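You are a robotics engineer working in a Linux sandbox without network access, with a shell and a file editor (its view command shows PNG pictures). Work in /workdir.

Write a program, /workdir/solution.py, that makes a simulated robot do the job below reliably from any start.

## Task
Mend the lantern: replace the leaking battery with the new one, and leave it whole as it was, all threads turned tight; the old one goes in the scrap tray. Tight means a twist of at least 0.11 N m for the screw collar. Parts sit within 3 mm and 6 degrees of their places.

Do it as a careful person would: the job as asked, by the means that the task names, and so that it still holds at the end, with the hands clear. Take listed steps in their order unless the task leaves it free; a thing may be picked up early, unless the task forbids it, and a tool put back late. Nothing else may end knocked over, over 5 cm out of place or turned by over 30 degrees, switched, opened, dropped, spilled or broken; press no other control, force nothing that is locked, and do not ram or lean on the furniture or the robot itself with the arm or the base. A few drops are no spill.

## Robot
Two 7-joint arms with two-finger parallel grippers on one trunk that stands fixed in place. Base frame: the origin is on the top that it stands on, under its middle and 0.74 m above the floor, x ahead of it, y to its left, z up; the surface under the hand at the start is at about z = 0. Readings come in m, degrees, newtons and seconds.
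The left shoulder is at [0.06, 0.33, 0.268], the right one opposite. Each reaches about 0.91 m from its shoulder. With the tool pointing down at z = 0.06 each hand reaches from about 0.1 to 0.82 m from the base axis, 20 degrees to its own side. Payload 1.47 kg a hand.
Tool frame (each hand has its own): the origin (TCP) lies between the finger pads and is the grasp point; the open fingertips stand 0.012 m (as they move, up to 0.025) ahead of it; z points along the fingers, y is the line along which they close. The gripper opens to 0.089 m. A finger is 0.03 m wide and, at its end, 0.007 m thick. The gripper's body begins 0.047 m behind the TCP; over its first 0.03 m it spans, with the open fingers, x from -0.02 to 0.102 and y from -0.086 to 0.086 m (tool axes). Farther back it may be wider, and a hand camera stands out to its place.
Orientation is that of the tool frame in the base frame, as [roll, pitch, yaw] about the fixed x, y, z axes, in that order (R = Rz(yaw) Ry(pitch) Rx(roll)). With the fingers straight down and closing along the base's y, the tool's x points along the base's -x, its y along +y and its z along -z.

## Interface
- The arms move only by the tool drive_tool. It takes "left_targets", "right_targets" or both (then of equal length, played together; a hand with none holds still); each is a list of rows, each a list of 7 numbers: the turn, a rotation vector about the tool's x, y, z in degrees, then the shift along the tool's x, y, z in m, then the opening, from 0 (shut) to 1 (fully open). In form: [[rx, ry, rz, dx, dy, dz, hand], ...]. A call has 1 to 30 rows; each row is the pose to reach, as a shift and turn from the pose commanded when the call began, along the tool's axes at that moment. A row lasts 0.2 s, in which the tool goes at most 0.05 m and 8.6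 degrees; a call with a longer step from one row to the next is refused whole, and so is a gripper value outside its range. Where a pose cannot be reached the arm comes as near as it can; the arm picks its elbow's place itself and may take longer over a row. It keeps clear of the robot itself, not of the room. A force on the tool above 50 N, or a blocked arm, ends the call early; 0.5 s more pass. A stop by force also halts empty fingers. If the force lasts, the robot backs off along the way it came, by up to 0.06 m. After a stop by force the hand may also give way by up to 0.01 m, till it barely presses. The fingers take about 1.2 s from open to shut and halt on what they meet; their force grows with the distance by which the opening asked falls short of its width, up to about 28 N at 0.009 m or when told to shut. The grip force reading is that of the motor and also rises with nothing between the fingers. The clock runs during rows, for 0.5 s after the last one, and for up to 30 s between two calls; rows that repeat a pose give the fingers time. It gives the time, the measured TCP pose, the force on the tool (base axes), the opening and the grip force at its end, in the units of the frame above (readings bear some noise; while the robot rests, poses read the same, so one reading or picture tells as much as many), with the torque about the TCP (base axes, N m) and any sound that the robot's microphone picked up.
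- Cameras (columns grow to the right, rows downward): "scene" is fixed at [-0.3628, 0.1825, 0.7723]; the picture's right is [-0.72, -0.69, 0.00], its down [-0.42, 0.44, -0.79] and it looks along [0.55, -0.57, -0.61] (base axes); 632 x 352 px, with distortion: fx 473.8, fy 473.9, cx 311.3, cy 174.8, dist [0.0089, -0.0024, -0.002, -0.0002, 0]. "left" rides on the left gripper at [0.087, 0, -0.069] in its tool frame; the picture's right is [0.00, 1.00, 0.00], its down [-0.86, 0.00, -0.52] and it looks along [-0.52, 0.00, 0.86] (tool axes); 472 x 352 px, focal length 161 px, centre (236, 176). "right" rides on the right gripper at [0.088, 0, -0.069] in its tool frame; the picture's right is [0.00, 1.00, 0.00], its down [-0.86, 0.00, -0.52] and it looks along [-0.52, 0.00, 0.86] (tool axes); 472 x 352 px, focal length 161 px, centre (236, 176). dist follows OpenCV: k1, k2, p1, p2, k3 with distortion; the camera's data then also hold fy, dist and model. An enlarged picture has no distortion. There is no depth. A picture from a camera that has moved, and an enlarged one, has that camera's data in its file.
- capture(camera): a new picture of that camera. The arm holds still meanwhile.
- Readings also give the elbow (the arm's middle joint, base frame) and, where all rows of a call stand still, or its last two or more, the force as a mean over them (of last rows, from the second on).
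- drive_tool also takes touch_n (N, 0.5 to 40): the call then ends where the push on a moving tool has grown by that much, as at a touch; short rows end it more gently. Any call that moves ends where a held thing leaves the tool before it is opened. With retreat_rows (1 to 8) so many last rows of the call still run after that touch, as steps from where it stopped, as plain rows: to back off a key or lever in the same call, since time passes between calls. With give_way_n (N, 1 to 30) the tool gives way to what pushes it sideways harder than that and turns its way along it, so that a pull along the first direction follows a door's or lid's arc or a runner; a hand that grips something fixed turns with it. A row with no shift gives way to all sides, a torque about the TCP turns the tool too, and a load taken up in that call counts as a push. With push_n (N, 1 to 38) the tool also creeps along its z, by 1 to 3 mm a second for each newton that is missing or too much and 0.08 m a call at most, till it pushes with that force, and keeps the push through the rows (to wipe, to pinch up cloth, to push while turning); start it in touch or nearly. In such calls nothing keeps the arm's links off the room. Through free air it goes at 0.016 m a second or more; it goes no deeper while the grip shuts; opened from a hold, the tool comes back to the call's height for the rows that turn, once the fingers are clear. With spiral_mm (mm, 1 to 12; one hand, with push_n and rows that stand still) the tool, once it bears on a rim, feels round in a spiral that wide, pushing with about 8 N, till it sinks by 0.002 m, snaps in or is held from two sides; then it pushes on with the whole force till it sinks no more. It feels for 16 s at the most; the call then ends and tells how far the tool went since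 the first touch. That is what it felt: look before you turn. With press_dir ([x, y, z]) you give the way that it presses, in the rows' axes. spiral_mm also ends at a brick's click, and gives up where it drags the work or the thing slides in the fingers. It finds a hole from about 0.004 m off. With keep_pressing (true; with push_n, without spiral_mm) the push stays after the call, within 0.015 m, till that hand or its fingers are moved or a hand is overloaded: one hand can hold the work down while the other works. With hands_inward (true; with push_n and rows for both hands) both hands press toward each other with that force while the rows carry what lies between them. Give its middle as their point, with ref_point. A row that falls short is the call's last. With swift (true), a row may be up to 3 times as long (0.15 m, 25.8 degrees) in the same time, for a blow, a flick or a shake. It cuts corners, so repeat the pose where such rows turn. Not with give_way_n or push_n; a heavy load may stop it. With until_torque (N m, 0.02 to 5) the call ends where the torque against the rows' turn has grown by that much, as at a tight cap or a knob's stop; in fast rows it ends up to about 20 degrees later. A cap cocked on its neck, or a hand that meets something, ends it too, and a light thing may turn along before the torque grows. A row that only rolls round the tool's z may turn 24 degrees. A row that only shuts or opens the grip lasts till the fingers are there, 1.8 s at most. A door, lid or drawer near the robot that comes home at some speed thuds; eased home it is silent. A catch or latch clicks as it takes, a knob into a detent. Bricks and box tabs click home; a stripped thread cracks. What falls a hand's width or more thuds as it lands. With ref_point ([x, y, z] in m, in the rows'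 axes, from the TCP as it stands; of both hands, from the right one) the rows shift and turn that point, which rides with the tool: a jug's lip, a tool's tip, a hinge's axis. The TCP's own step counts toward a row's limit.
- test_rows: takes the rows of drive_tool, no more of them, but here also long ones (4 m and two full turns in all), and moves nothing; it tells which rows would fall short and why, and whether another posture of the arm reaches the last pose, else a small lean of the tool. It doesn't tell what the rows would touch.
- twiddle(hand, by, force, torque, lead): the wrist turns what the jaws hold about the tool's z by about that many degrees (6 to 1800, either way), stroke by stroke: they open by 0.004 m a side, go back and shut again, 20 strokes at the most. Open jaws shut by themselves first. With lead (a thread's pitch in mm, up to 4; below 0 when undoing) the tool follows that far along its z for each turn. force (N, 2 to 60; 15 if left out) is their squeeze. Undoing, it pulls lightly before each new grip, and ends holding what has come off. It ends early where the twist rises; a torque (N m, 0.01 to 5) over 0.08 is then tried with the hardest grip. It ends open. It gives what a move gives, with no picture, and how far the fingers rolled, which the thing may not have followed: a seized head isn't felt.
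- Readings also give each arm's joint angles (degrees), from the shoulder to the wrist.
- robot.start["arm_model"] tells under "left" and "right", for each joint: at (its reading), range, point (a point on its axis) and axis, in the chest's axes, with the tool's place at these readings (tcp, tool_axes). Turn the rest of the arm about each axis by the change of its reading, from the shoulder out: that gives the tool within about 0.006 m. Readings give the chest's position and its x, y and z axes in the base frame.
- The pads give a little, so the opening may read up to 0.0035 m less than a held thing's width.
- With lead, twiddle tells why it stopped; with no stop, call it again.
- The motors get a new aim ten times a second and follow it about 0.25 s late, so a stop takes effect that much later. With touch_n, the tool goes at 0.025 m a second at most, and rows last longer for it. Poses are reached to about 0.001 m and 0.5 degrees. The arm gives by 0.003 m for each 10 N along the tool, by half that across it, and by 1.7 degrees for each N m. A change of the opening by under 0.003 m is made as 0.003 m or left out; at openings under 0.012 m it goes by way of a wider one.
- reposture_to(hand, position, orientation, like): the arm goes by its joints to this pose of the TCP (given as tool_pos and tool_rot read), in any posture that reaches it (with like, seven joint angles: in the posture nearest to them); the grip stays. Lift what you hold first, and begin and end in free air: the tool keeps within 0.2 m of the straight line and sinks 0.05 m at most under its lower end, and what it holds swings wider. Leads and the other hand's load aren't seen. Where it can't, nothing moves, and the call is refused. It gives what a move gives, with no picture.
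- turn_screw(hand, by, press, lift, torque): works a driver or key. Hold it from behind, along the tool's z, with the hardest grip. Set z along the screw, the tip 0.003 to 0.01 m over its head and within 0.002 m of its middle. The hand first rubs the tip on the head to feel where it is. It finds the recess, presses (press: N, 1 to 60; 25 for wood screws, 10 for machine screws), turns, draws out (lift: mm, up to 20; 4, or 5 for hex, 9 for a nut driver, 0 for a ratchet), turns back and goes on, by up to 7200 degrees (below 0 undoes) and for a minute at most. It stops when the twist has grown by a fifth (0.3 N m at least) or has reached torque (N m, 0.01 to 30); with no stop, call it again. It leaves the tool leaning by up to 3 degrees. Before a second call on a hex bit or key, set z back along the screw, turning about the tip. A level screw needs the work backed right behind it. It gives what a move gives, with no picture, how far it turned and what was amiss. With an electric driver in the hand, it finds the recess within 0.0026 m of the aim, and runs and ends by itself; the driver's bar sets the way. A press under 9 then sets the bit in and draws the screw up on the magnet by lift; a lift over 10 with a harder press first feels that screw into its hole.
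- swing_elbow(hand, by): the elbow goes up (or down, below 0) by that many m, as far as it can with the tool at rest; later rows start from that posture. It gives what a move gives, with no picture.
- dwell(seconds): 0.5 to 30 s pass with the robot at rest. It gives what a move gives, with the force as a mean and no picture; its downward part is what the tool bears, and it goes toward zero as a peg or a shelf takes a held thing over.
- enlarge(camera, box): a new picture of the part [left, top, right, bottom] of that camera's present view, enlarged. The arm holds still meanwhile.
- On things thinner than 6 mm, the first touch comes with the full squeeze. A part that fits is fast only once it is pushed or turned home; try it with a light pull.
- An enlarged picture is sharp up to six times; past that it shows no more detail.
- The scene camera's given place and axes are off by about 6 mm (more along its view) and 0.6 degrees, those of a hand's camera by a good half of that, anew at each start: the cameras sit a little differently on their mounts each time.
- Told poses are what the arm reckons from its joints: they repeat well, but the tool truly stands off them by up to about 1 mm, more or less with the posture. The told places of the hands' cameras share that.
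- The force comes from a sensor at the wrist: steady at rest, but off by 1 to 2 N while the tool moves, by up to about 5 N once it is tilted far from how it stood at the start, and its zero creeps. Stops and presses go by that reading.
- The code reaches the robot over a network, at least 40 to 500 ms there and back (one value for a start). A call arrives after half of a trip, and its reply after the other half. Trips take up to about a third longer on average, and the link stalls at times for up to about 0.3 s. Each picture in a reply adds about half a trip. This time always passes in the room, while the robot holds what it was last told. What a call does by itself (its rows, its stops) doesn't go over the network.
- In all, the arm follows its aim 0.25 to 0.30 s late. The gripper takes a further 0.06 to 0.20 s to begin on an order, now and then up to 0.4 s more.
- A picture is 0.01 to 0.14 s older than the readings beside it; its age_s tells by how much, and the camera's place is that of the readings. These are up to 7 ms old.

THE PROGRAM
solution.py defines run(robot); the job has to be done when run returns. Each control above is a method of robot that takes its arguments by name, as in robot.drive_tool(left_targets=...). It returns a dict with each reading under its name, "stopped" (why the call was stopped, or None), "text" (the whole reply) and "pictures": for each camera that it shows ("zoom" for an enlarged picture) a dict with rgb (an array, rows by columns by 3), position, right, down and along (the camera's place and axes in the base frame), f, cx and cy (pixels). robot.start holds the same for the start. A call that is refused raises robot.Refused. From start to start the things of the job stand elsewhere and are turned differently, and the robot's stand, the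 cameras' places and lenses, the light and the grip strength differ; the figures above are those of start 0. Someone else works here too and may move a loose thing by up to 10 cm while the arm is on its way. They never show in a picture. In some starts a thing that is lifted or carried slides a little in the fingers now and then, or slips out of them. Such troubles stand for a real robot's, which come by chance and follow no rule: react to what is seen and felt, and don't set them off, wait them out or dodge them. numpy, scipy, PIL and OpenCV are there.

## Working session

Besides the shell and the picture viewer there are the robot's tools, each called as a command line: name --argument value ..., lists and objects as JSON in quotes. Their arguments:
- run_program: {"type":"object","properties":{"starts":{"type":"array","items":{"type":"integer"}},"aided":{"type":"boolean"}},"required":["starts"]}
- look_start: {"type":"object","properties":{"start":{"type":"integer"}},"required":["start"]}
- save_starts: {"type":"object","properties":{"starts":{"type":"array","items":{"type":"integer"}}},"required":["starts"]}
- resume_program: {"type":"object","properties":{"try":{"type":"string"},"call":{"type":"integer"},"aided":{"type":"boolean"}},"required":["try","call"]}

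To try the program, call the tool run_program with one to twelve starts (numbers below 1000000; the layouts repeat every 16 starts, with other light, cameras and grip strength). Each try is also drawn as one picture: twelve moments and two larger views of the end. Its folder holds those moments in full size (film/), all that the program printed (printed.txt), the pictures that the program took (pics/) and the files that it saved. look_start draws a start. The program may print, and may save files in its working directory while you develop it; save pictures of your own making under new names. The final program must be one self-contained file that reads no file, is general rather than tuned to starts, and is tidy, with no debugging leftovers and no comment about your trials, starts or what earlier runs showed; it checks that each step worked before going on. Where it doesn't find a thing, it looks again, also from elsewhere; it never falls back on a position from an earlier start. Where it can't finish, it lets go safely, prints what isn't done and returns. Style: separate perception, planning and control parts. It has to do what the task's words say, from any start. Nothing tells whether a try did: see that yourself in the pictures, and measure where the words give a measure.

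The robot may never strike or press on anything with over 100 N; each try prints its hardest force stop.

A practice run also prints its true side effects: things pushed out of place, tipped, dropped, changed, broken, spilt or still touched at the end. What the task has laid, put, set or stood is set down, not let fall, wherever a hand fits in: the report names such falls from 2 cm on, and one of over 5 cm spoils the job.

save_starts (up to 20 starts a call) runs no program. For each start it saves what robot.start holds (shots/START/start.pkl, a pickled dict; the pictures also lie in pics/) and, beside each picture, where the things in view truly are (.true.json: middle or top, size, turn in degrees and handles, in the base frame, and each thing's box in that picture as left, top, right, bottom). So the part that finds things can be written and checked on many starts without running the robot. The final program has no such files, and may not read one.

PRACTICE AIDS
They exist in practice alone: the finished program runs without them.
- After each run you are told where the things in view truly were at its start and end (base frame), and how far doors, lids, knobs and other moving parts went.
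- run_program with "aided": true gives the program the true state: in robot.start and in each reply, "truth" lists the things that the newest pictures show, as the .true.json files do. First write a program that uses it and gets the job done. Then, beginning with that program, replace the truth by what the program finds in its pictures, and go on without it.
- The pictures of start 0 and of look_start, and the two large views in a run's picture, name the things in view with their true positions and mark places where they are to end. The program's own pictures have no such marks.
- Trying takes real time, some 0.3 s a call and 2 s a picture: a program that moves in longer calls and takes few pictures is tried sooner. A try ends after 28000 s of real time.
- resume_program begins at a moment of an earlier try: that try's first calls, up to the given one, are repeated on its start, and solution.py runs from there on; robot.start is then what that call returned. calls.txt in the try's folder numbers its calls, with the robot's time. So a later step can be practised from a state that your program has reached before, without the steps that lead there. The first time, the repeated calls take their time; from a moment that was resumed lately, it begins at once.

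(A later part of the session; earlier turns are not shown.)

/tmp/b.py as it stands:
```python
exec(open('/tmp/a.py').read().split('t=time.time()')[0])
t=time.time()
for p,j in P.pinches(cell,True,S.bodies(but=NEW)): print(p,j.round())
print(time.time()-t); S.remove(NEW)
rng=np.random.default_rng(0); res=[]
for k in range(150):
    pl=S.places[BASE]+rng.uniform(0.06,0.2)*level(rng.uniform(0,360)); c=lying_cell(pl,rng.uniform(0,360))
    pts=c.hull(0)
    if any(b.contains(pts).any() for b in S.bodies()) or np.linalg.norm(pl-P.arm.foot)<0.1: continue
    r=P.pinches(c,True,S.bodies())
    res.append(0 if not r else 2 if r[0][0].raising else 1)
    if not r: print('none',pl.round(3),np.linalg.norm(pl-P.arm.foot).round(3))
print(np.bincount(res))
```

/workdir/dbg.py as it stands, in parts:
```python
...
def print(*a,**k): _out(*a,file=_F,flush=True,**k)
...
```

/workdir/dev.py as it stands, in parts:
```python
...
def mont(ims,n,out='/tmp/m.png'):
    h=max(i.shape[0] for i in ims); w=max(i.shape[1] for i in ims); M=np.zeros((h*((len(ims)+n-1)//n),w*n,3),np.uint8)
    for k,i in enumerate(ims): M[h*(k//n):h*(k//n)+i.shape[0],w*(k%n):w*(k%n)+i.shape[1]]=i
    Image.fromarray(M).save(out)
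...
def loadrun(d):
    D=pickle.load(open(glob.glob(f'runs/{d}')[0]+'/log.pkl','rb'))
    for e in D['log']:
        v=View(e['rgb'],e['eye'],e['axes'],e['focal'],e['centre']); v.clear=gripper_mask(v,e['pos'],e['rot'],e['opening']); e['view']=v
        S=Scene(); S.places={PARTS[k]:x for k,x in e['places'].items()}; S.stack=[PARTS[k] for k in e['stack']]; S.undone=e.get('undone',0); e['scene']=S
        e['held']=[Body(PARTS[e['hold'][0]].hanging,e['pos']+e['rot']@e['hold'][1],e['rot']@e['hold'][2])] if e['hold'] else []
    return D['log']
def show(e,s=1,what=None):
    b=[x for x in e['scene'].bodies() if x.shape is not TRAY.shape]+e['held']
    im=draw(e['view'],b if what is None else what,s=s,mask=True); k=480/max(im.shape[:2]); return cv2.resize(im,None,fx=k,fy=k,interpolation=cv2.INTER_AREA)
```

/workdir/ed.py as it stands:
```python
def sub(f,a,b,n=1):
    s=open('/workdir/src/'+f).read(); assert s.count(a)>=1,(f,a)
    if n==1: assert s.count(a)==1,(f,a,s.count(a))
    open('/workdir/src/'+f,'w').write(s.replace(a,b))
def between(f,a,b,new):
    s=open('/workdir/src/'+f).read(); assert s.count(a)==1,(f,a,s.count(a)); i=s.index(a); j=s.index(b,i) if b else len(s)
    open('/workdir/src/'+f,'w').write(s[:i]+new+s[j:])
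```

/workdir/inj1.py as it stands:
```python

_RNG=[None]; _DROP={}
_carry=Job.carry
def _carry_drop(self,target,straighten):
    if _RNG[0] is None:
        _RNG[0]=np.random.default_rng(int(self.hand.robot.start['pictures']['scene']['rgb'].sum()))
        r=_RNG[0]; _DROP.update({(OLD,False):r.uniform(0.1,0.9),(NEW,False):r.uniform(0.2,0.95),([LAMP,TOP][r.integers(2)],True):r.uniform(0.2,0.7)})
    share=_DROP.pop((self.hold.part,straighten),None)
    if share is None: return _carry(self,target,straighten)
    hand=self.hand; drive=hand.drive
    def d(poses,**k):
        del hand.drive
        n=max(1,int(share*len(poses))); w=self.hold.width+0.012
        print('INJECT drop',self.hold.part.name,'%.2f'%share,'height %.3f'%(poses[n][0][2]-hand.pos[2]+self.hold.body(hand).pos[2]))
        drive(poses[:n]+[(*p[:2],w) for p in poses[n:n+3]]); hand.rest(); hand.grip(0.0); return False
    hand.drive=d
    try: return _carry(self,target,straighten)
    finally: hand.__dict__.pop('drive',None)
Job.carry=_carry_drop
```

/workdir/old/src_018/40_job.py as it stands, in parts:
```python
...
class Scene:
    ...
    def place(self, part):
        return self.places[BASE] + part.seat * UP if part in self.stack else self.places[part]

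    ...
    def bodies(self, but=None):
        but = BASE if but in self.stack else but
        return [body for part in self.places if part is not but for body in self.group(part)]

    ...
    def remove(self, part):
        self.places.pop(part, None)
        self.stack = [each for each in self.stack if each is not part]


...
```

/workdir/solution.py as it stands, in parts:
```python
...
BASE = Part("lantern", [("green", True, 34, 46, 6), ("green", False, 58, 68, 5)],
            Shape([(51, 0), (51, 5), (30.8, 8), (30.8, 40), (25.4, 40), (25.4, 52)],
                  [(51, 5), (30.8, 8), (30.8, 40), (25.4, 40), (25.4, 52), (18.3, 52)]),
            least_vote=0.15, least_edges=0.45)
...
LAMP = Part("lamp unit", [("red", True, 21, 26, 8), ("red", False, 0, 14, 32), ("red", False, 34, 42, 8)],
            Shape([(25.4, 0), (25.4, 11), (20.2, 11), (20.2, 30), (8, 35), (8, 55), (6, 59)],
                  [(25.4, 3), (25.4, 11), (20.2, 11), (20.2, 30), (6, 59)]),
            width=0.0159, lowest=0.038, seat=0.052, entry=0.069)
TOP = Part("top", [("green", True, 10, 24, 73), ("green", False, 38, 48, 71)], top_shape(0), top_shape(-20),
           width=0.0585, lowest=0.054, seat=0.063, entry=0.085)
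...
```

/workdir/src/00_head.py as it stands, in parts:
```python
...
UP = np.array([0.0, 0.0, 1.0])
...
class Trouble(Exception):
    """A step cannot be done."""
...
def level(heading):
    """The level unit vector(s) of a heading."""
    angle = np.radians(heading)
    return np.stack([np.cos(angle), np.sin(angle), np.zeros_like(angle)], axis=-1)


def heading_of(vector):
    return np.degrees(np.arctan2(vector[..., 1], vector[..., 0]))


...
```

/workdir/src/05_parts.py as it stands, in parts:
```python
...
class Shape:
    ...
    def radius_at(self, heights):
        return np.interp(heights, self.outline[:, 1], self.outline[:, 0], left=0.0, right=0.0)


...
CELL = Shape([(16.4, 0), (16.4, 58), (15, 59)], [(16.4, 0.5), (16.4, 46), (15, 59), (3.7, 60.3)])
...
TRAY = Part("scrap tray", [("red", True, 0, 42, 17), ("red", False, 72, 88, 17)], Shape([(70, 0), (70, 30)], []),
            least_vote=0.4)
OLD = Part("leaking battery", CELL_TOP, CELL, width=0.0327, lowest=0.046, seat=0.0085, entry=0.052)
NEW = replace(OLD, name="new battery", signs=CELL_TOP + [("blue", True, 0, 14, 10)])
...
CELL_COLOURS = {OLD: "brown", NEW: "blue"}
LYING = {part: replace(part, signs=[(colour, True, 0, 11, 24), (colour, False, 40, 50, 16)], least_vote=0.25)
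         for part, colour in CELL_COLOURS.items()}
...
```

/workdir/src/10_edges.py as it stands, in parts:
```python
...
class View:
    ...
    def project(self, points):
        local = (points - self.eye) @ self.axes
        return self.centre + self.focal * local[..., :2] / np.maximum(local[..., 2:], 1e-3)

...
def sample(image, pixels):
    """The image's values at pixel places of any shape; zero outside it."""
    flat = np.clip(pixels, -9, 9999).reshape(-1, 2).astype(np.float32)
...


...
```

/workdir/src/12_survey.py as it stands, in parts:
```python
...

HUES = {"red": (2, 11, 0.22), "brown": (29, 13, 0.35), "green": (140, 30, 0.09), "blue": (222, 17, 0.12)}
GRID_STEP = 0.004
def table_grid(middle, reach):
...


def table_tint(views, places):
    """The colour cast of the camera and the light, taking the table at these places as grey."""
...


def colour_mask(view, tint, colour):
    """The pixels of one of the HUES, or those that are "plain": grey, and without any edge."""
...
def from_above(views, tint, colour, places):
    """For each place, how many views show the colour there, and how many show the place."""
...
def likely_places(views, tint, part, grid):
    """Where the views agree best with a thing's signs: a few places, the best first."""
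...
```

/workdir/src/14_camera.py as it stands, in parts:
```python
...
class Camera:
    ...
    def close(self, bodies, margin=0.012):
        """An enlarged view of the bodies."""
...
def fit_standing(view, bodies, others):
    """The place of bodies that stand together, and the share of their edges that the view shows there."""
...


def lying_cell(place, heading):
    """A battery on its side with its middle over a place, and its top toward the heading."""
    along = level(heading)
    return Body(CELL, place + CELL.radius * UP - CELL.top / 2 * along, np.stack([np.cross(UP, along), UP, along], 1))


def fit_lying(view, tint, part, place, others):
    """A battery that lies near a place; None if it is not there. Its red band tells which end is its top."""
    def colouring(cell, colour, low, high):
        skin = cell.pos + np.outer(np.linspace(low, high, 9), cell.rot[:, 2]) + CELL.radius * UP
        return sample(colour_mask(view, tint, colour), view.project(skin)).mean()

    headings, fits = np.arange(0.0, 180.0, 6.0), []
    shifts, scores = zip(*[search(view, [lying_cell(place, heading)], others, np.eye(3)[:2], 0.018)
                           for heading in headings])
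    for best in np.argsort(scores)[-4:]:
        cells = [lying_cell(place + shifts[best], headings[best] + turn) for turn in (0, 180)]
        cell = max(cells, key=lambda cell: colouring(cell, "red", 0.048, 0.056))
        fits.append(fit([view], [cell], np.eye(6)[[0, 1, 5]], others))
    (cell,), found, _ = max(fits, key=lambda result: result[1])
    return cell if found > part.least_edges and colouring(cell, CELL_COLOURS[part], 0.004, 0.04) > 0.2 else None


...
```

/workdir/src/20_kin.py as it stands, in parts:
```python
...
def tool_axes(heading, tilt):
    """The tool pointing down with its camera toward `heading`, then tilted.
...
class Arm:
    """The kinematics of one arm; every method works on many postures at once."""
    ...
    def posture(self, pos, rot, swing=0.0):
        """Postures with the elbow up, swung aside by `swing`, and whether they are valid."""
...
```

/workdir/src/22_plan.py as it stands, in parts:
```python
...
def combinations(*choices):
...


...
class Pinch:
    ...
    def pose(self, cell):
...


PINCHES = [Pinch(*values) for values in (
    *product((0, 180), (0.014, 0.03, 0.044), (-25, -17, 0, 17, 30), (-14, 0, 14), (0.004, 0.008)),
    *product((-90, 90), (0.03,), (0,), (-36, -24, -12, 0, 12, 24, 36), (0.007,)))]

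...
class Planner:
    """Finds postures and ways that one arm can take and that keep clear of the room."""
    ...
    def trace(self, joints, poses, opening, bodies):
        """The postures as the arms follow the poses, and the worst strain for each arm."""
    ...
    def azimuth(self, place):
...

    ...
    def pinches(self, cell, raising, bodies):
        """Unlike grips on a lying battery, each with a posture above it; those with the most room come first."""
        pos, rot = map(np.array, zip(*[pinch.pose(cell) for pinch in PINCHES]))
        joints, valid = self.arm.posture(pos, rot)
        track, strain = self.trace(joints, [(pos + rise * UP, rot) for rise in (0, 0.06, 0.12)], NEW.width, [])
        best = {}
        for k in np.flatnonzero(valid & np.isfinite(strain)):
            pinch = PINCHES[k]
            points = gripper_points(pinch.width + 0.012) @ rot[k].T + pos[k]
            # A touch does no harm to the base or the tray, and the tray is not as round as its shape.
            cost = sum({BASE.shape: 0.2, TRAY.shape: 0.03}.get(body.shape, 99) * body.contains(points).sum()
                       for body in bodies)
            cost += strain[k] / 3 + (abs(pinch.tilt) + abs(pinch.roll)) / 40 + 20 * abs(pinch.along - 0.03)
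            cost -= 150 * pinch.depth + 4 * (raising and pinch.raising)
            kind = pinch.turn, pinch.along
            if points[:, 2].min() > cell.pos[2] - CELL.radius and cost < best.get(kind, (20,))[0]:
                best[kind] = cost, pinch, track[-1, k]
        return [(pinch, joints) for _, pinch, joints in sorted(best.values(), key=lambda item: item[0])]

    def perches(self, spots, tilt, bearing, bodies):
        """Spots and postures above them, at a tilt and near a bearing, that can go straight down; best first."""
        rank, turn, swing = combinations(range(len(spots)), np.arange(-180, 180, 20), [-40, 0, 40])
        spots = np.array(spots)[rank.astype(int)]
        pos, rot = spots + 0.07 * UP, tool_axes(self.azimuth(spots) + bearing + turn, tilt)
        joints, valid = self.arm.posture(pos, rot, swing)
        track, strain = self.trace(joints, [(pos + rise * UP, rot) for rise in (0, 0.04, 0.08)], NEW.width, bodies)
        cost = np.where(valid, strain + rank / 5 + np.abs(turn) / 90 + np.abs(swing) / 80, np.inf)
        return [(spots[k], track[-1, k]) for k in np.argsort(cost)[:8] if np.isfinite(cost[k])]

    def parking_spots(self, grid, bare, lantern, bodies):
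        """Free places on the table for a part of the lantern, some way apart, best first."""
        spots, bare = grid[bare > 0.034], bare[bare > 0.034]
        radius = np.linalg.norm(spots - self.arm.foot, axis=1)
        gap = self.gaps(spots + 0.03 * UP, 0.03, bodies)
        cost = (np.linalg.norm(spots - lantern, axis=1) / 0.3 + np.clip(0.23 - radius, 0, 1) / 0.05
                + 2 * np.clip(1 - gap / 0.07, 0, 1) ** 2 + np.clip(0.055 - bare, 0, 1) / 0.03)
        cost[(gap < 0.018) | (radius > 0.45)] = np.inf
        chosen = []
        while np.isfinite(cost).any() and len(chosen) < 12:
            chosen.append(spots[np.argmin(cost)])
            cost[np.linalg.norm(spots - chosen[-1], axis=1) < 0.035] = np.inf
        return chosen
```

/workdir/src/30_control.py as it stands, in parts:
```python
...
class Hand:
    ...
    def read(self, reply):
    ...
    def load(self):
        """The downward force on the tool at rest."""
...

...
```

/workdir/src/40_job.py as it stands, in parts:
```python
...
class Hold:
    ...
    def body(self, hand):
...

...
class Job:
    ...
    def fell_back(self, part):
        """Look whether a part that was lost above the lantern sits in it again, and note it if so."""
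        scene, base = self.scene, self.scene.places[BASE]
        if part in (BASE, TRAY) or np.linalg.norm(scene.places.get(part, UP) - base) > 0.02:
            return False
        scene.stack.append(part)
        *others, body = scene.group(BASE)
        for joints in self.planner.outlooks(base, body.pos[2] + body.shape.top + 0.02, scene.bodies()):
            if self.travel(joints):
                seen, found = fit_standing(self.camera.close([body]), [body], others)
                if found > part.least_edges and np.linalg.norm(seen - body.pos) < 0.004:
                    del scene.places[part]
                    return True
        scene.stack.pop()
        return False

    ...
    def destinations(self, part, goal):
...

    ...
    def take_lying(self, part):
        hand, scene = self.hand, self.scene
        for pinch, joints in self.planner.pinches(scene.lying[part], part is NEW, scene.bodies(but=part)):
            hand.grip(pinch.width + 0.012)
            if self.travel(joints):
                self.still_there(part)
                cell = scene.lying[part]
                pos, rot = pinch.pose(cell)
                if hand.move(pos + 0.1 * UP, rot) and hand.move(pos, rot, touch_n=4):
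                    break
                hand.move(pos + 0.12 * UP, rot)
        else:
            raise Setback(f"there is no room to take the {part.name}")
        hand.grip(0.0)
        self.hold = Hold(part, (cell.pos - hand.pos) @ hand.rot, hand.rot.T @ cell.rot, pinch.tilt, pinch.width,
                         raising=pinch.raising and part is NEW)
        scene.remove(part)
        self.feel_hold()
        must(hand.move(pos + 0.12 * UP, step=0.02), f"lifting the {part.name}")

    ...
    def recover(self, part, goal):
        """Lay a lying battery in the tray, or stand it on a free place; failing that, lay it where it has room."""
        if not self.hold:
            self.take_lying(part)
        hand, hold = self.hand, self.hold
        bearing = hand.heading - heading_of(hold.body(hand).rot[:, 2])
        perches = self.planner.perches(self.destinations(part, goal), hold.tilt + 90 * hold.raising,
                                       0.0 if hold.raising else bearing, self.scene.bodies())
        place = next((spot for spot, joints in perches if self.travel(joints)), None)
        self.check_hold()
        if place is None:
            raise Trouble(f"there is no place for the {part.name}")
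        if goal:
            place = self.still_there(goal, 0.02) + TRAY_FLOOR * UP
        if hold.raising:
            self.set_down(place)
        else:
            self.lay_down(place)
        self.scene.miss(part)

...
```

```bash
cd /workdir && grep -A40 Traceback runs/020_start1/dbg.txt | cut -c1-170 | tail -14 | head -12; for s in 3 6 8 9 10; do echo "## $s"; sed -n '/INJECT/,/Traceback/p' runs/020_start$s/dbg.txt | grep -v "False 0.[0-3]" | cut -c1-150 | head -19; done; ls /tmp/a.py /tmp/b.py
```

```text
    return self.recover(part, goal if goal is TRAY else None)
           ~~~~~~~~~~~~^^^^^^^^^^^^^^^^^^^^^^^^^^^^^^^^^^^^^^
  File "solution.py", line 1648, in recover
    self.lay_down(place)
    ~~~~~~~~~~~~~^^^^^^^
  File "solution.py", line 1769, in g
    if before: before(self,*a)
               ~~~~~~^^^^^^^^^
  File "solution.py", line 1795, in <lambda>
    _wrap(Job,_n,before=lambda s,*a,_n=_n:print('== call %d t=%.0f'%(_N[0],s.hand.robot.t),_n,[p and p.name for p in a]))
                                                                                               ^^^^^^^^^^^^
ValueError: The truth value of an array with more than one element is ambiguous. Use a.any() or a.all()
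## 3
INJECT drop leaking battery 0.30 height 0.071
the leaking battery has slipped out; trying again
== call 165 t=334 find ['leaking battery']
   fell back False 0.85
   see#44 leaking battery False 0.44 moved [104.  74.] err [88.2 77.9]
   see#55 leaking battery False 0.46 moved [88. 56.] err [88.2 77.9]
   see#107 leaking battery False 0.51 moved [ -1.3 -57.3] err [224.8 167.7]
   REFUSED reposture_to it found no way there; nothing moved
   REFUSED reposture_to it found no way there; nothing moved
   REFUSED reposture_to it found no way there; nothing moved
   REFUSED reposture_to it found no way there; nothing moved
   REFUSED reposture_to it found no way there; nothing moved
   REFUSED reposture_to it found no way there; nothing moved
   REFUSED reposture_to it found no way there; nothing moved
   REFUSED reposture_to it found no way there; nothing moved
   REFUSED reposture_to it found no way there; nothing moved
   see#118 leaking battery False 0.53 moved [0. 0.] err [ 15.1 374.9]
   see#127 leaking battery False 0.52 moved [ 5.3 -5.3] err [ 15.1 374.9]
   see#131 leaking battery False 0.40 moved [0. 0.] err [ 15.1 374.9]
## 6
INJECT drop leaking battery 0.38 height 0.071
the leaking battery has slipped out; trying again
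== call 173 t=378 find ['leaking battery']
   fell back False 0.86
   see#42 leaking battery False 0.52 moved [22.  93.3] err [  69.4 -144.7]
   see#47 leaking battery False 0.41 moved [  24. -108.] err [  69.4 -144.7]
   lying -56.0   see#67 leaking battery True 0.85 moved [  7.4 -14.4] err [-0.4 -0.3]
== call 263 t=483 bring ['leaking battery', 'scrap tray']
== call 263 t=483 take_lying ['leaking battery']
   pinches []
there is no room to take the leaking battery; trying again
== call 264 t=486 bring ['leaking battery', 'scrap tray']
== call 264 t=486 take_lying ['leaking battery']
   pinches []
there is no room to take the leaking battery; trying again
== call 265 t=488 bring ['leaking battery', 'scrap tray']
== call 265 t=488 take_lying ['leaking battery']
   pinches []
there is no room to take the leaking battery; trying again
## 8
INJECT drop leaking battery 0.35 height 0.071
   MOVED call 164 t=326 lantern hood [0.34  0.202 0.071] -> [0.346 0.199 0.071] tilt 0
the leaking battery has slipped out; trying again
== call 168 t=331 find ['leaking battery']
   fell back False 0.89
   lying 38.0   see#37 leaking battery True 0.93 moved [ 2.9 -9.7] err [-1.8  0.6]
== call 187 t=349 bring ['leaking battery', 'scrap tray']
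== call 187 t=349 take_lying ['leaking battery']
   pinches [(180, 0.014, 0, 0, 0.008), (0, 0.014, 0, 0, 0.008)]
   lying 38.0   see#39 leaking battery False 0.76 moved [0. 0.] err [-1.8  0.6]
the leaking battery is not where it was; trying again
== call 212 t=379 find ['leaking battery']
   lying 38.0   see#50 leaking battery True 0.96 moved [ 0.7 -0.3] err [-1.1  0.3]
== call 217 t=385 bring ['leaking battery', 'scrap tray']
== call 217 t=385 take_lying ['leaking battery']
   pinches [(180, 0.014, 0, 0, 0.008), (0, 0.014, 0, 0, 0.008)]
   lying 38.0   see#52 leaking battery False 0.81 moved [0. 0.] err [-1.1  0.3]
the leaking battery is not where it was; trying again
== call 242 t=412 find ['leaking battery']
## 9
INJECT drop leaking battery 0.26 height 0.071
the leaking battery has slipped out; trying again
== call 167 t=349 find ['leaking battery']
   fell back False 0.88
   see#33 leaking battery False 0.47 moved [-29.3 -77.3] err [-37.4 -31.9]
   see#43 leaking battery True 0.73 moved [ 2.2 -1.8] err [28.8 56.3]
== call 199 t=384 bring ['leaking battery', 'scrap tray']
   text t=390 test_rows ["right hand would fall short: row 6 (row 6: the arm would meet the robot's body; short by 0.04 m and 191.0 degrees; another p
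   plan tilt -24 bearings 75 15 height 0.071 to [ 0.055 -0.469  0.004] [  5. -24.   0. 159. -23.  61. -44.]
   lying 143.0   see#48 leaking battery True 0.62 moved [15.1 20.1] err [-22.1 -31.6]
the leaking battery has moved; trying again
== call 215 t=404 bring ['leaking battery', 'scrap tray']
== call 215 t=404 take_lying ['leaking battery']
   pinches [(-90, 0.03, 0, 12, 0.007), (90, 0.03, 0, 12, 0.007)]
the leaking battery is not where it was; trying again
== call 240 t=432 find ['leaking battery']
   lying 143.0   see#75 leaking battery False 0.44 moved [-50. -88.] err [-22.1 -31.6]
   lying 143.0   see#81 leaking battery False 0.46 moved [-44.  -74.7] err [-22.1 -31.6]
   lying 143.0   see#83 leaking battery False 0.50 moved [ -66. -110.] err [-22.1 -31.6]
## 10
INJECT drop leaking battery 0.48 height 0.071
the leaking battery has slipped out; trying again
== call 169 t=336 find ['leaking battery']
   fell back False 0.89
   see#30 leaking battery False 0.59 moved [0. 0.] err [12.  24.2]
   lying -146.0   see#39 leaking battery True 0.73 moved [-9.  -6.4] err [2.1 0.3]
== call 192 t=358 bring ['leaking battery', 'scrap tray']
== call 192 t=358 take_lying ['leaking battery']
   pinches [(180, 0.03, 0, 0, 0.008), (0, 0.03, 0, 0, 0.008), (180, 0.014, 17, 0, 0.008), (0, 0.014, -17, 0, 0.008)]
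   lying -146.0   see#41 leaking battery False 0.90 moved [0. 0.] err [2.1 0.3]
   lying -146.0   see#50 leaking battery False 0.90 moved [ -2.9 -12. ] err [2.1 0.3]
the leaking battery is not where it was; trying again
== call 217 t=387 find ['leaking battery']
   fell back False 0.90
   lying -146.0   see#52 leaking battery True 0.59 moved [-0.5 -0.7] err [ 1.6 -0.4]
== call 222 t=392 bring ['leaking battery', 'scrap tray']
== call 222 t=392 take_lying ['leaking battery']
   pinches [(180, 0.03, 0, 0, 0.008), (0, 0.03, 0, 0, 0.008), (180, 0.014, 17, 0, 0.008), (0, 0.014, -17, 0, 0.008)]
   lying -146.0   see#54 leaking battery False 0.88 moved [0. 0.] err [ 1.6 -0.4]
/tmp/a.py
/tmp/b.py
```

```bash
cd /workdir && cat > /tmp/c.py <<'E'
exec(open('/workdir/dev.py').read())
def tint_of(L):
    foot=np.array([0.06,np.sign(L[0]['pos'][1])*0.33,0]); grid=table_grid(foot+[0.1,0,0],0.42)
    return table_tint([e['view'] for e in L[:14]],grid[np.linalg.norm(grid-foot,axis=-1)<0.3][::7])
ims=[]
for s,ids in ((8,(37,39)),(10,(39,41)),(9,(43,48)),(6,(67,)),(0,(29,44)),(1,(37,)),(2,(48,)),(5,(67,))):
    L=loadrun(f'020_start{s}'); tint=tint_of(L)
    for i in ids:
        e=L[i]; v=e['view']; ims.append(show(e,what=[]))
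        c=np.array(e['truth']['leaking battery']['centre']); pts=c+0.0164*UP+np.random.default_rng(0).normal(0,0.005,(200,3))*[1,1,0]
        im=cv2.GaussianBlur((v.rgb/tint).astype(np.float32),(0,0),0.7); hsv=cv2.cvtColor(im,cv2.COLOR_RGB2HSV)
        print(s,i,np.percentile(sample(hsv,v.project(pts)),[25,50,75],axis=0).round(2).tolist(),e['truth']['leaking battery']['tilt'])
mont(ims,4)
E
python /tmp/c.py | cut -c1-260
```

```text
8 37 [[37.39, 0.36, 77.2], [38.21, 0.41, 95.07], [38.88, 0.43, 97.12]] 90
8 39 [[37.26, 0.12, 94.62], [38.35, 0.35, 102.44], [39.43, 0.42, 127.81]] 90
10 39 [[37.13, 0.23, 111.23], [38.16, 0.34, 115.81], [39.11, 0.4, 128.69]] 90
10 41 [[37.27, 0.11, 98.69], [38.73, 0.31, 113.97], [109.45, 0.38, 163.87]] 90
9 43 [[25.13, 0.07, 26.55], [50.2, 0.11, 34.6], [71.52, 0.21, 76.08]] 16
9 48 [[57.38, 0.12, 67.59], [351.24, 0.38, 152.28], [357.11, 0.4, 155.25]] 16
6 67 [[38.49, 0.41, 64.37], [38.94, 0.42, 74.61], [39.48, 0.43, 84.49]] 91
0 29 [[0.0, 0.0, 0.0], [0.0, 0.0, 0.0], [0.0, 0.0, 0.0]] 90
0 44 [[38.15, 0.36, 130.66], [38.6, 0.4, 138.47], [39.07, 0.41, 141.92]] 90
1 37 [[37.46, 0.38, 86.01], [38.15, 0.41, 110.98], [38.72, 0.43, 114.84]] 91
2 48 [[0.0, 0.0, 0.0], [0.0, 0.0, 0.0], [0.0, 0.0, 0.0]] 0
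5 67 [[38.18, 0.39, 70.29], [38.77, 0.41, 72.95], [39.32, 0.43, 77.02]] 90
```

View /tmp/m.png

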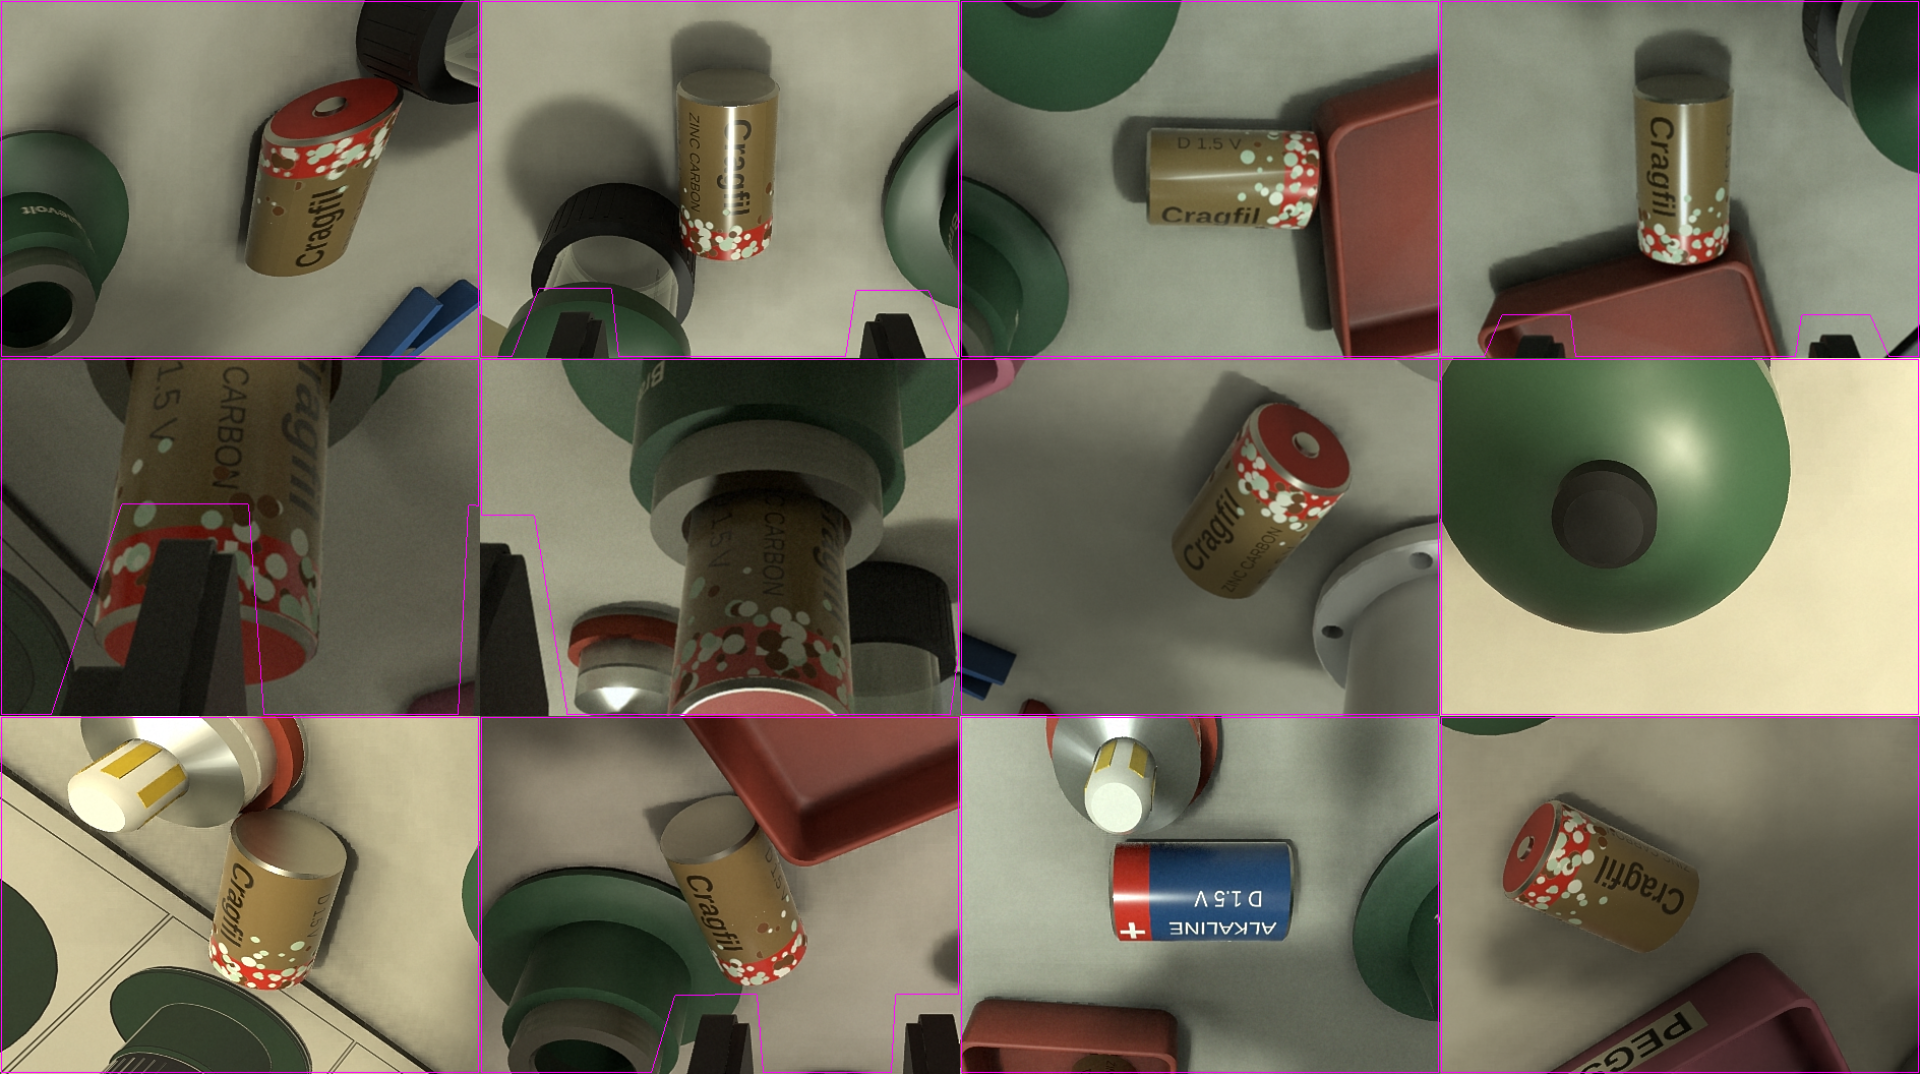

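```bash
cd /workdir && python - <<'E'
from ed import *
sub('12_survey.py','"brown": (29, 13, 0.35)','"brown": (33, 13, 0.24)')
sub('14_camera.py','''    def colouring(cell, colour, low, high):
        skin = cell.pos + np.outer(np.linspace(low, high, 9), cell.rot[:, 2]) + CELL.radius * UP
        return sample(colour_mask(view, tint, colour), view.project(skin)).mean()

''','')
sub('14_camera.py','colouring(cell, "red", 0.048, 0.056)','colouring(view, tint, cell, "red", 0.048, 0.056)')
sub('14_camera.py','''    return cell if found > part.least_edges and colouring(cell, CELL_COLOURS[part], 0.004, 0.04) > 0.2 else None
''','''    painted = colouring(view, tint, cell, CELL_COLOURS[part], 0.004, 0.04) > 0.2
    return cell if painted and found > part.least_edges else None
''')
sub('14_camera.py','''def lying_cell(''','''def colouring(view, tint, body, colour, low, high):
    """The share of a colour on the near side of a body, between two of its heights."""
    facing = heading_of((view.eye - body.pos) @ body.rot)
    skin = [body.shape.radius_at(height) * level(facing + np.linspace(-50, 50, 9)) + height * UP
            for height in np.linspace(low, high, 9)]
    return sample(colour_mask(view, tint, colour), view.project(np.vstack(skin) @ body.rot.T + body.pos)).mean()


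def bears_sign(view, tint, part, place):
    """Whether the view shows the first of a part's signs, for the part standing at a place."""
    colour, _, inner, outer, height = part.signs[0]
    ring = place + ((inner + outer) / 2 * level(np.arange(0.0, 360.0, 10.0)) + height * UP) / 1000
    return from_above([view], tint, colour, ring)[0].mean() > 0.2


def lying_cell(''')
sub('40_job.py','''                seen, found = fit_standing(self.camera.close([body]), [body], others)
                if found > part.least_edges and np.linalg.norm(seen - body.pos) < 0.004:
''','''                view = self.camera.close([body])
                seen, found = fit_standing(view, [body], others)
                seated = found > part.least_edges and np.linalg.norm(seen - body.pos) < 0.004
                if seated and bears_sign(view, self.tint, part, seen):
''')
between('22_plan.py','    def perches(','    def parking_spots(','''    def perches(self, spots, tilts, bearing, bodies):
        """Spots, and postures that can go straight down to them; early spots and tilts and the bearing are best."""
        rank, choice, turn, swing = combinations(range(len(spots)), range(len(tilts)),
                                                 np.arange(-180, 180, 20), [-40, 0, 40])
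        spots, tilt = np.reshape(spots, (-1, 3))[rank.astype(int)], np.array(tilts)[choice.astype(int)]
        pos, rot = spots + 0.035 * UP, tool_axes(self.azimuth(spots) + bearing + turn, tilt)
        joints, valid = self.arm.posture(pos, rot, swing)
        track, strain = self.trace(joints, [(pos + rise * UP, rot) for rise in (0.035, 0.07, 0.11)], NEW.width, bodies)
        cost = np.where(valid, strain + rank / 5 + choice + np.abs(turn) / 90 + np.abs(swing) / 80, np.inf)
        return [(spots[k], track[-1, k]) for k in np.argsort(cost)[:8] if np.isfinite(cost[k])]

''')
between('40_job.py','        bearing = hand.heading - heading_of(hold','        place = next((spot','''        tilts = [hold.tilt + lean for lean in ([90] if hold.raising else [0, -13, 13, -25, 25])]
        bearing = 0.0 if hold.raising else hand.heading - heading_of(hold.body(hand).rot[:, 2])
        perches = self.planner.perches(self.destinations(part, goal), tilts, bearing, self.scene.bodies())
''')
sub('22_plan.py','(-36, -24, -12, 0, 12, 24, 36), (0.007,)','np.arange(-48, 49, 12), (0.006,)')
sub('22_plan.py','''        pos, rot = map(np.array, zip(*[pinch.pose(cell) for pinch in PINCHES]))
        joints, valid = self.arm.posture(pos, rot)
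''','''        pinches, swings = zip(*product(PINCHES, (0, -40, 40)))
        pos, rot = map(np.array, zip(*[pinch.pose(cell) for pinch in pinches]))
        joints, valid = self.arm.posture(pos, rot, swings)
''')
sub('22_plan.py','pinch = PINCHES[k]','pinch = pinches[k]')
sub('22_plan.py','''            cost -= 150 * pinch.depth + 4 * (raising and pinch.raising)
''','''            cost += abs(swings[k]) / 80 - 150 * pinch.depth - 4 * (raising and pinch.raising)
''')
sub('22_plan.py','points[:, 2].min() > cell.pos[2] - CELL.radius and','points[:, 2].min() > cell.pos[2] - CELL.radius - 0.001 and')
sub('40_job.py','''        for pinch, joints in self.planner.pinches(scene.lying[part], part is NEW, scene.bodies(but=part)):
''','''        pinches = self.planner.pinches(scene.lying[part], part is NEW, scene.bodies(but=part))
        if not pinches:
            raise Trouble(f"the {part.name} lies out of reach")
        for pinch, joints in pinches:
''')
s=open('dbg.py').read()
s=s.replace("[p and p.name for p in a]","[getattr(p,'name',None) for p in a]")
open('dbg.py','w').write(s)
E
cat > /tmp/c.py <<'E'
exec(open('/workdir/dev.py').read())
start=pickle.load(open('shots/'+sorted(os.listdir('shots'))[0]+'/start.pkl','rb'))
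def tint_of(L):
    foot=np.array([0.06,np.sign(L[0]['pos'][1])*0.33,0]); grid=table_grid(foot+[0.1,0,0],0.42)
    return table_tint([e['view'] for e in L[:14]],grid[np.linalg.norm(grid-foot,axis=-1)<0.3][::7]),grid
for s,ids in ((8,(37,39)),(10,(39,41)),(6,(67,)),(3,()),(0,(44,)),(1,(37,)),(5,(67,))):
    L=loadrun(f'020_start{s}'); tint,grid=tint_of(L); D=pickle.load(open(f'runs/020_start{s}/log.pkl','rb'))
    side='left' if L[0]['pos'][1]>0 else 'right'
    P=Planner(Arm(start,side),Arm(start,'left' if side=='right' else 'right')); P.tall=cKDTree(D['tall'][0])
    if not ids: ids=[max(i for i,e in enumerate(L) if e['focal']>300)]
    for i in ids:
        e=L[i]; c=np.array(e['truth']['leaking battery']['centre'])*[1,1,0]; S=e['scene']
        b=fit_lying(e['view'],tint,OLD,c+[0.005,0.005,0],[x for x in S.bodies(but=OLD) if x.shape is not TRAY.shape])
        print(s,i,b and (b.middle-c).round(4),b and colouring(e['view'],tint,b,'brown',0.004,0.04).round(2),b and colouring(e['view'],tint,b,'red',0.048,0.056).round(2))
    if b:
        t=time.time(); r=P.pinches(b,False,S.bodies(but=OLD)); print('   ',[(tuple(map(float,vars(p).values())),j.round().tolist()) for p,j in r[:2]],round(time.time()-t,1))
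        S.remove(OLD); r=P.perches([S.places[TRAY]+0.004*UP],[0,-13,13,-25,25],0,S.bodies()); print('   perch',[j.round() for _,j in r[:1]])
    w=[e for e in L[30:] if e['focal']<200][:4]
    print('   votes',[[ (p-c).round(3)[:2].tolist() for p in likely_places([e['view']],tint,LYING[OLD],table_grid(c,0.14))] for e in w])
E
python /tmp/c.py | cut -c1-260
```

```text
8 37 [-0.0018  0.0007  0.0164] 1.0 0.47
8 39 [-0.0016  0.001   0.0164] 0.79 0.44
    [((180.0, 0.014, 0.0, 0.0, 0.008), [32.0, -41.0, 0.0, 164.0, -0.0, 57.0, -110.0]), ((0.0, 0.014, 0.0, 0.0, 0.008), [32.0, -41.0, 0.0, 164.0, -0.0, 57.0, 70.0])] 0.4
   perch [array([-50., -37.,   0., 161.,  -0.,  81.,  -0.])]
   votes [[[-0.015, -0.007]], [[0.001, -0.007], [0.12, -0.14], [0.139, -0.091]], [[0.0, -0.007]], [[0.001, -0.008]]]
10 39 [0.0021 0.0003 0.0164] 0.86 0.44
10 41 [ 0.0015 -0.0001  0.0164] 0.84 0.4
    [((180.0, 0.03, 0.0, 0.0, 0.008), [-60.0, -42.0, 0.0, 165.0, 0.0, 57.0, -94.0]), ((0.0, 0.03, 0.0, 0.0, 0.008), [-60.0, -42.0, 0.0, 165.0, 0.0, 57.0, 86.0])] 0.4
   perch [array([-80., -41.,   0., 165.,   0.,  56.,  -0.])]
   votes [[[0.012, 0.009]], [[0.007, 0.006]], [[0.002, 0.012]], [[0.013, 0.002]]]
6 67 [-0.0004 -0.0002  0.0164] 0.99 0.41
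    [] 0.5
   perch [array([-64., -40.,   0., 164.,   0.,  55.,  -0.])]
   votes [[[-0.012, 0.013]], [[-0.012, 0.013]], [[-0.007, 0.014], [0.016, -0.004]], [[0.009, 0.01]]]
3 210 [0.     0.0001 0.0164] 0.99 0.39
    [] 0.4
   perch [array([-37., -16.,   0., 148.,  -0.,  49.,  -0.])]
   votes [[[-0.004, 0.044]], [[-0.014, 0.041], [-0.051, -0.057]], [[-0.008, 0.017], [0.002, 0.06]], []]
0 44 [-0.0005  0.0008  0.0164] 0.96 0.47
    [((180.0, 0.03, 0.0, 0.0, 0.008), [-35.0, -13.0, -0.0, 144.0, 0.0, 49.0, 120.0]), ((180.0, 0.044, 0.0, 0.0, 0.008), [-33.0, -12.0, -0.0, 143.0, 0.0, 49.0, 121.0])] 0.4
   perch [array([-104.,  -40.,    0.,  163.,    0.,   70.,   -0.])]
   votes [[], [[-0.003, 0.0]]]
1 37 [ 0.0019 -0.0012  0.0164] 0.99 0.52
    [((180.0, 0.044, -17.0, 0.0, 0.004), [-50.0, -40.0, 0.0, 162.0, -1.0, 76.0, -2.0]), ((180.0, 0.03, -17.0, 0.0, 0.008), [-50.0, -36.0, 0.0, 160.0, -1.0, 73.0, -2.0])] 0.7
   perch [array([-63., -37.,   0., 163.,   0.,  54.,  -0.])]
   votes [[[-0.0, -0.003], [0.111, -0.035], [0.006, -0.032]], []]
5 67 [-0.0002  0.0002  0.0164] 0.99 0.47
    [((180.0, 0.03, 0.0, 14.0, 0.004), [51.0, -35.0, -0.0, 159.0, 0.0, 71.0, -89.0]), ((0.0, 0.03, 0.0, 14.0, 0.004), [51.0, -35.0, -0.0, 159.0, 0.0, 71.0, 91.0])] 0.3
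   perch [array([-55., -37.,   0., 161.,  -0.,  69.,  -0.])]
   votes [[[-0.019, -0.011], [0.002, 0.018]], [], [[-0.016, -0.001], [0.0, 0.024]], [[-0.008, -0.013]]]
```

```bash
cd /workdir && python - <<'E'
s=open('inj1.py').read()
i=s.index("        r=_RNG[0];"); j=s.index("    share=_DROP.pop")
s=s[:i]+"""        r=_RNG[0]; kind=int(abs(self.scene.places[BASE][0])*1000+abs(self.scene.places[BASE][1])*1000+r.integers(100))%5
        if kind<3:
            _DROP[NEW,False]=r.uniform(0.25,0.8)
            if kind==0: _DROP[OLD,False]=r.uniform(0.4,0.9)
        else: _DROP[[LAMP,TOP][kind-3],False]=r.uniform(0.4,0.95)
"""+s[j:]
open('inj1.py','w').write(s)
E
cat src/*.py dbg.py inj1.py > solution.py && python -c "
import solution" ; rm -f dbg.txt
```

```text
(no output)
```

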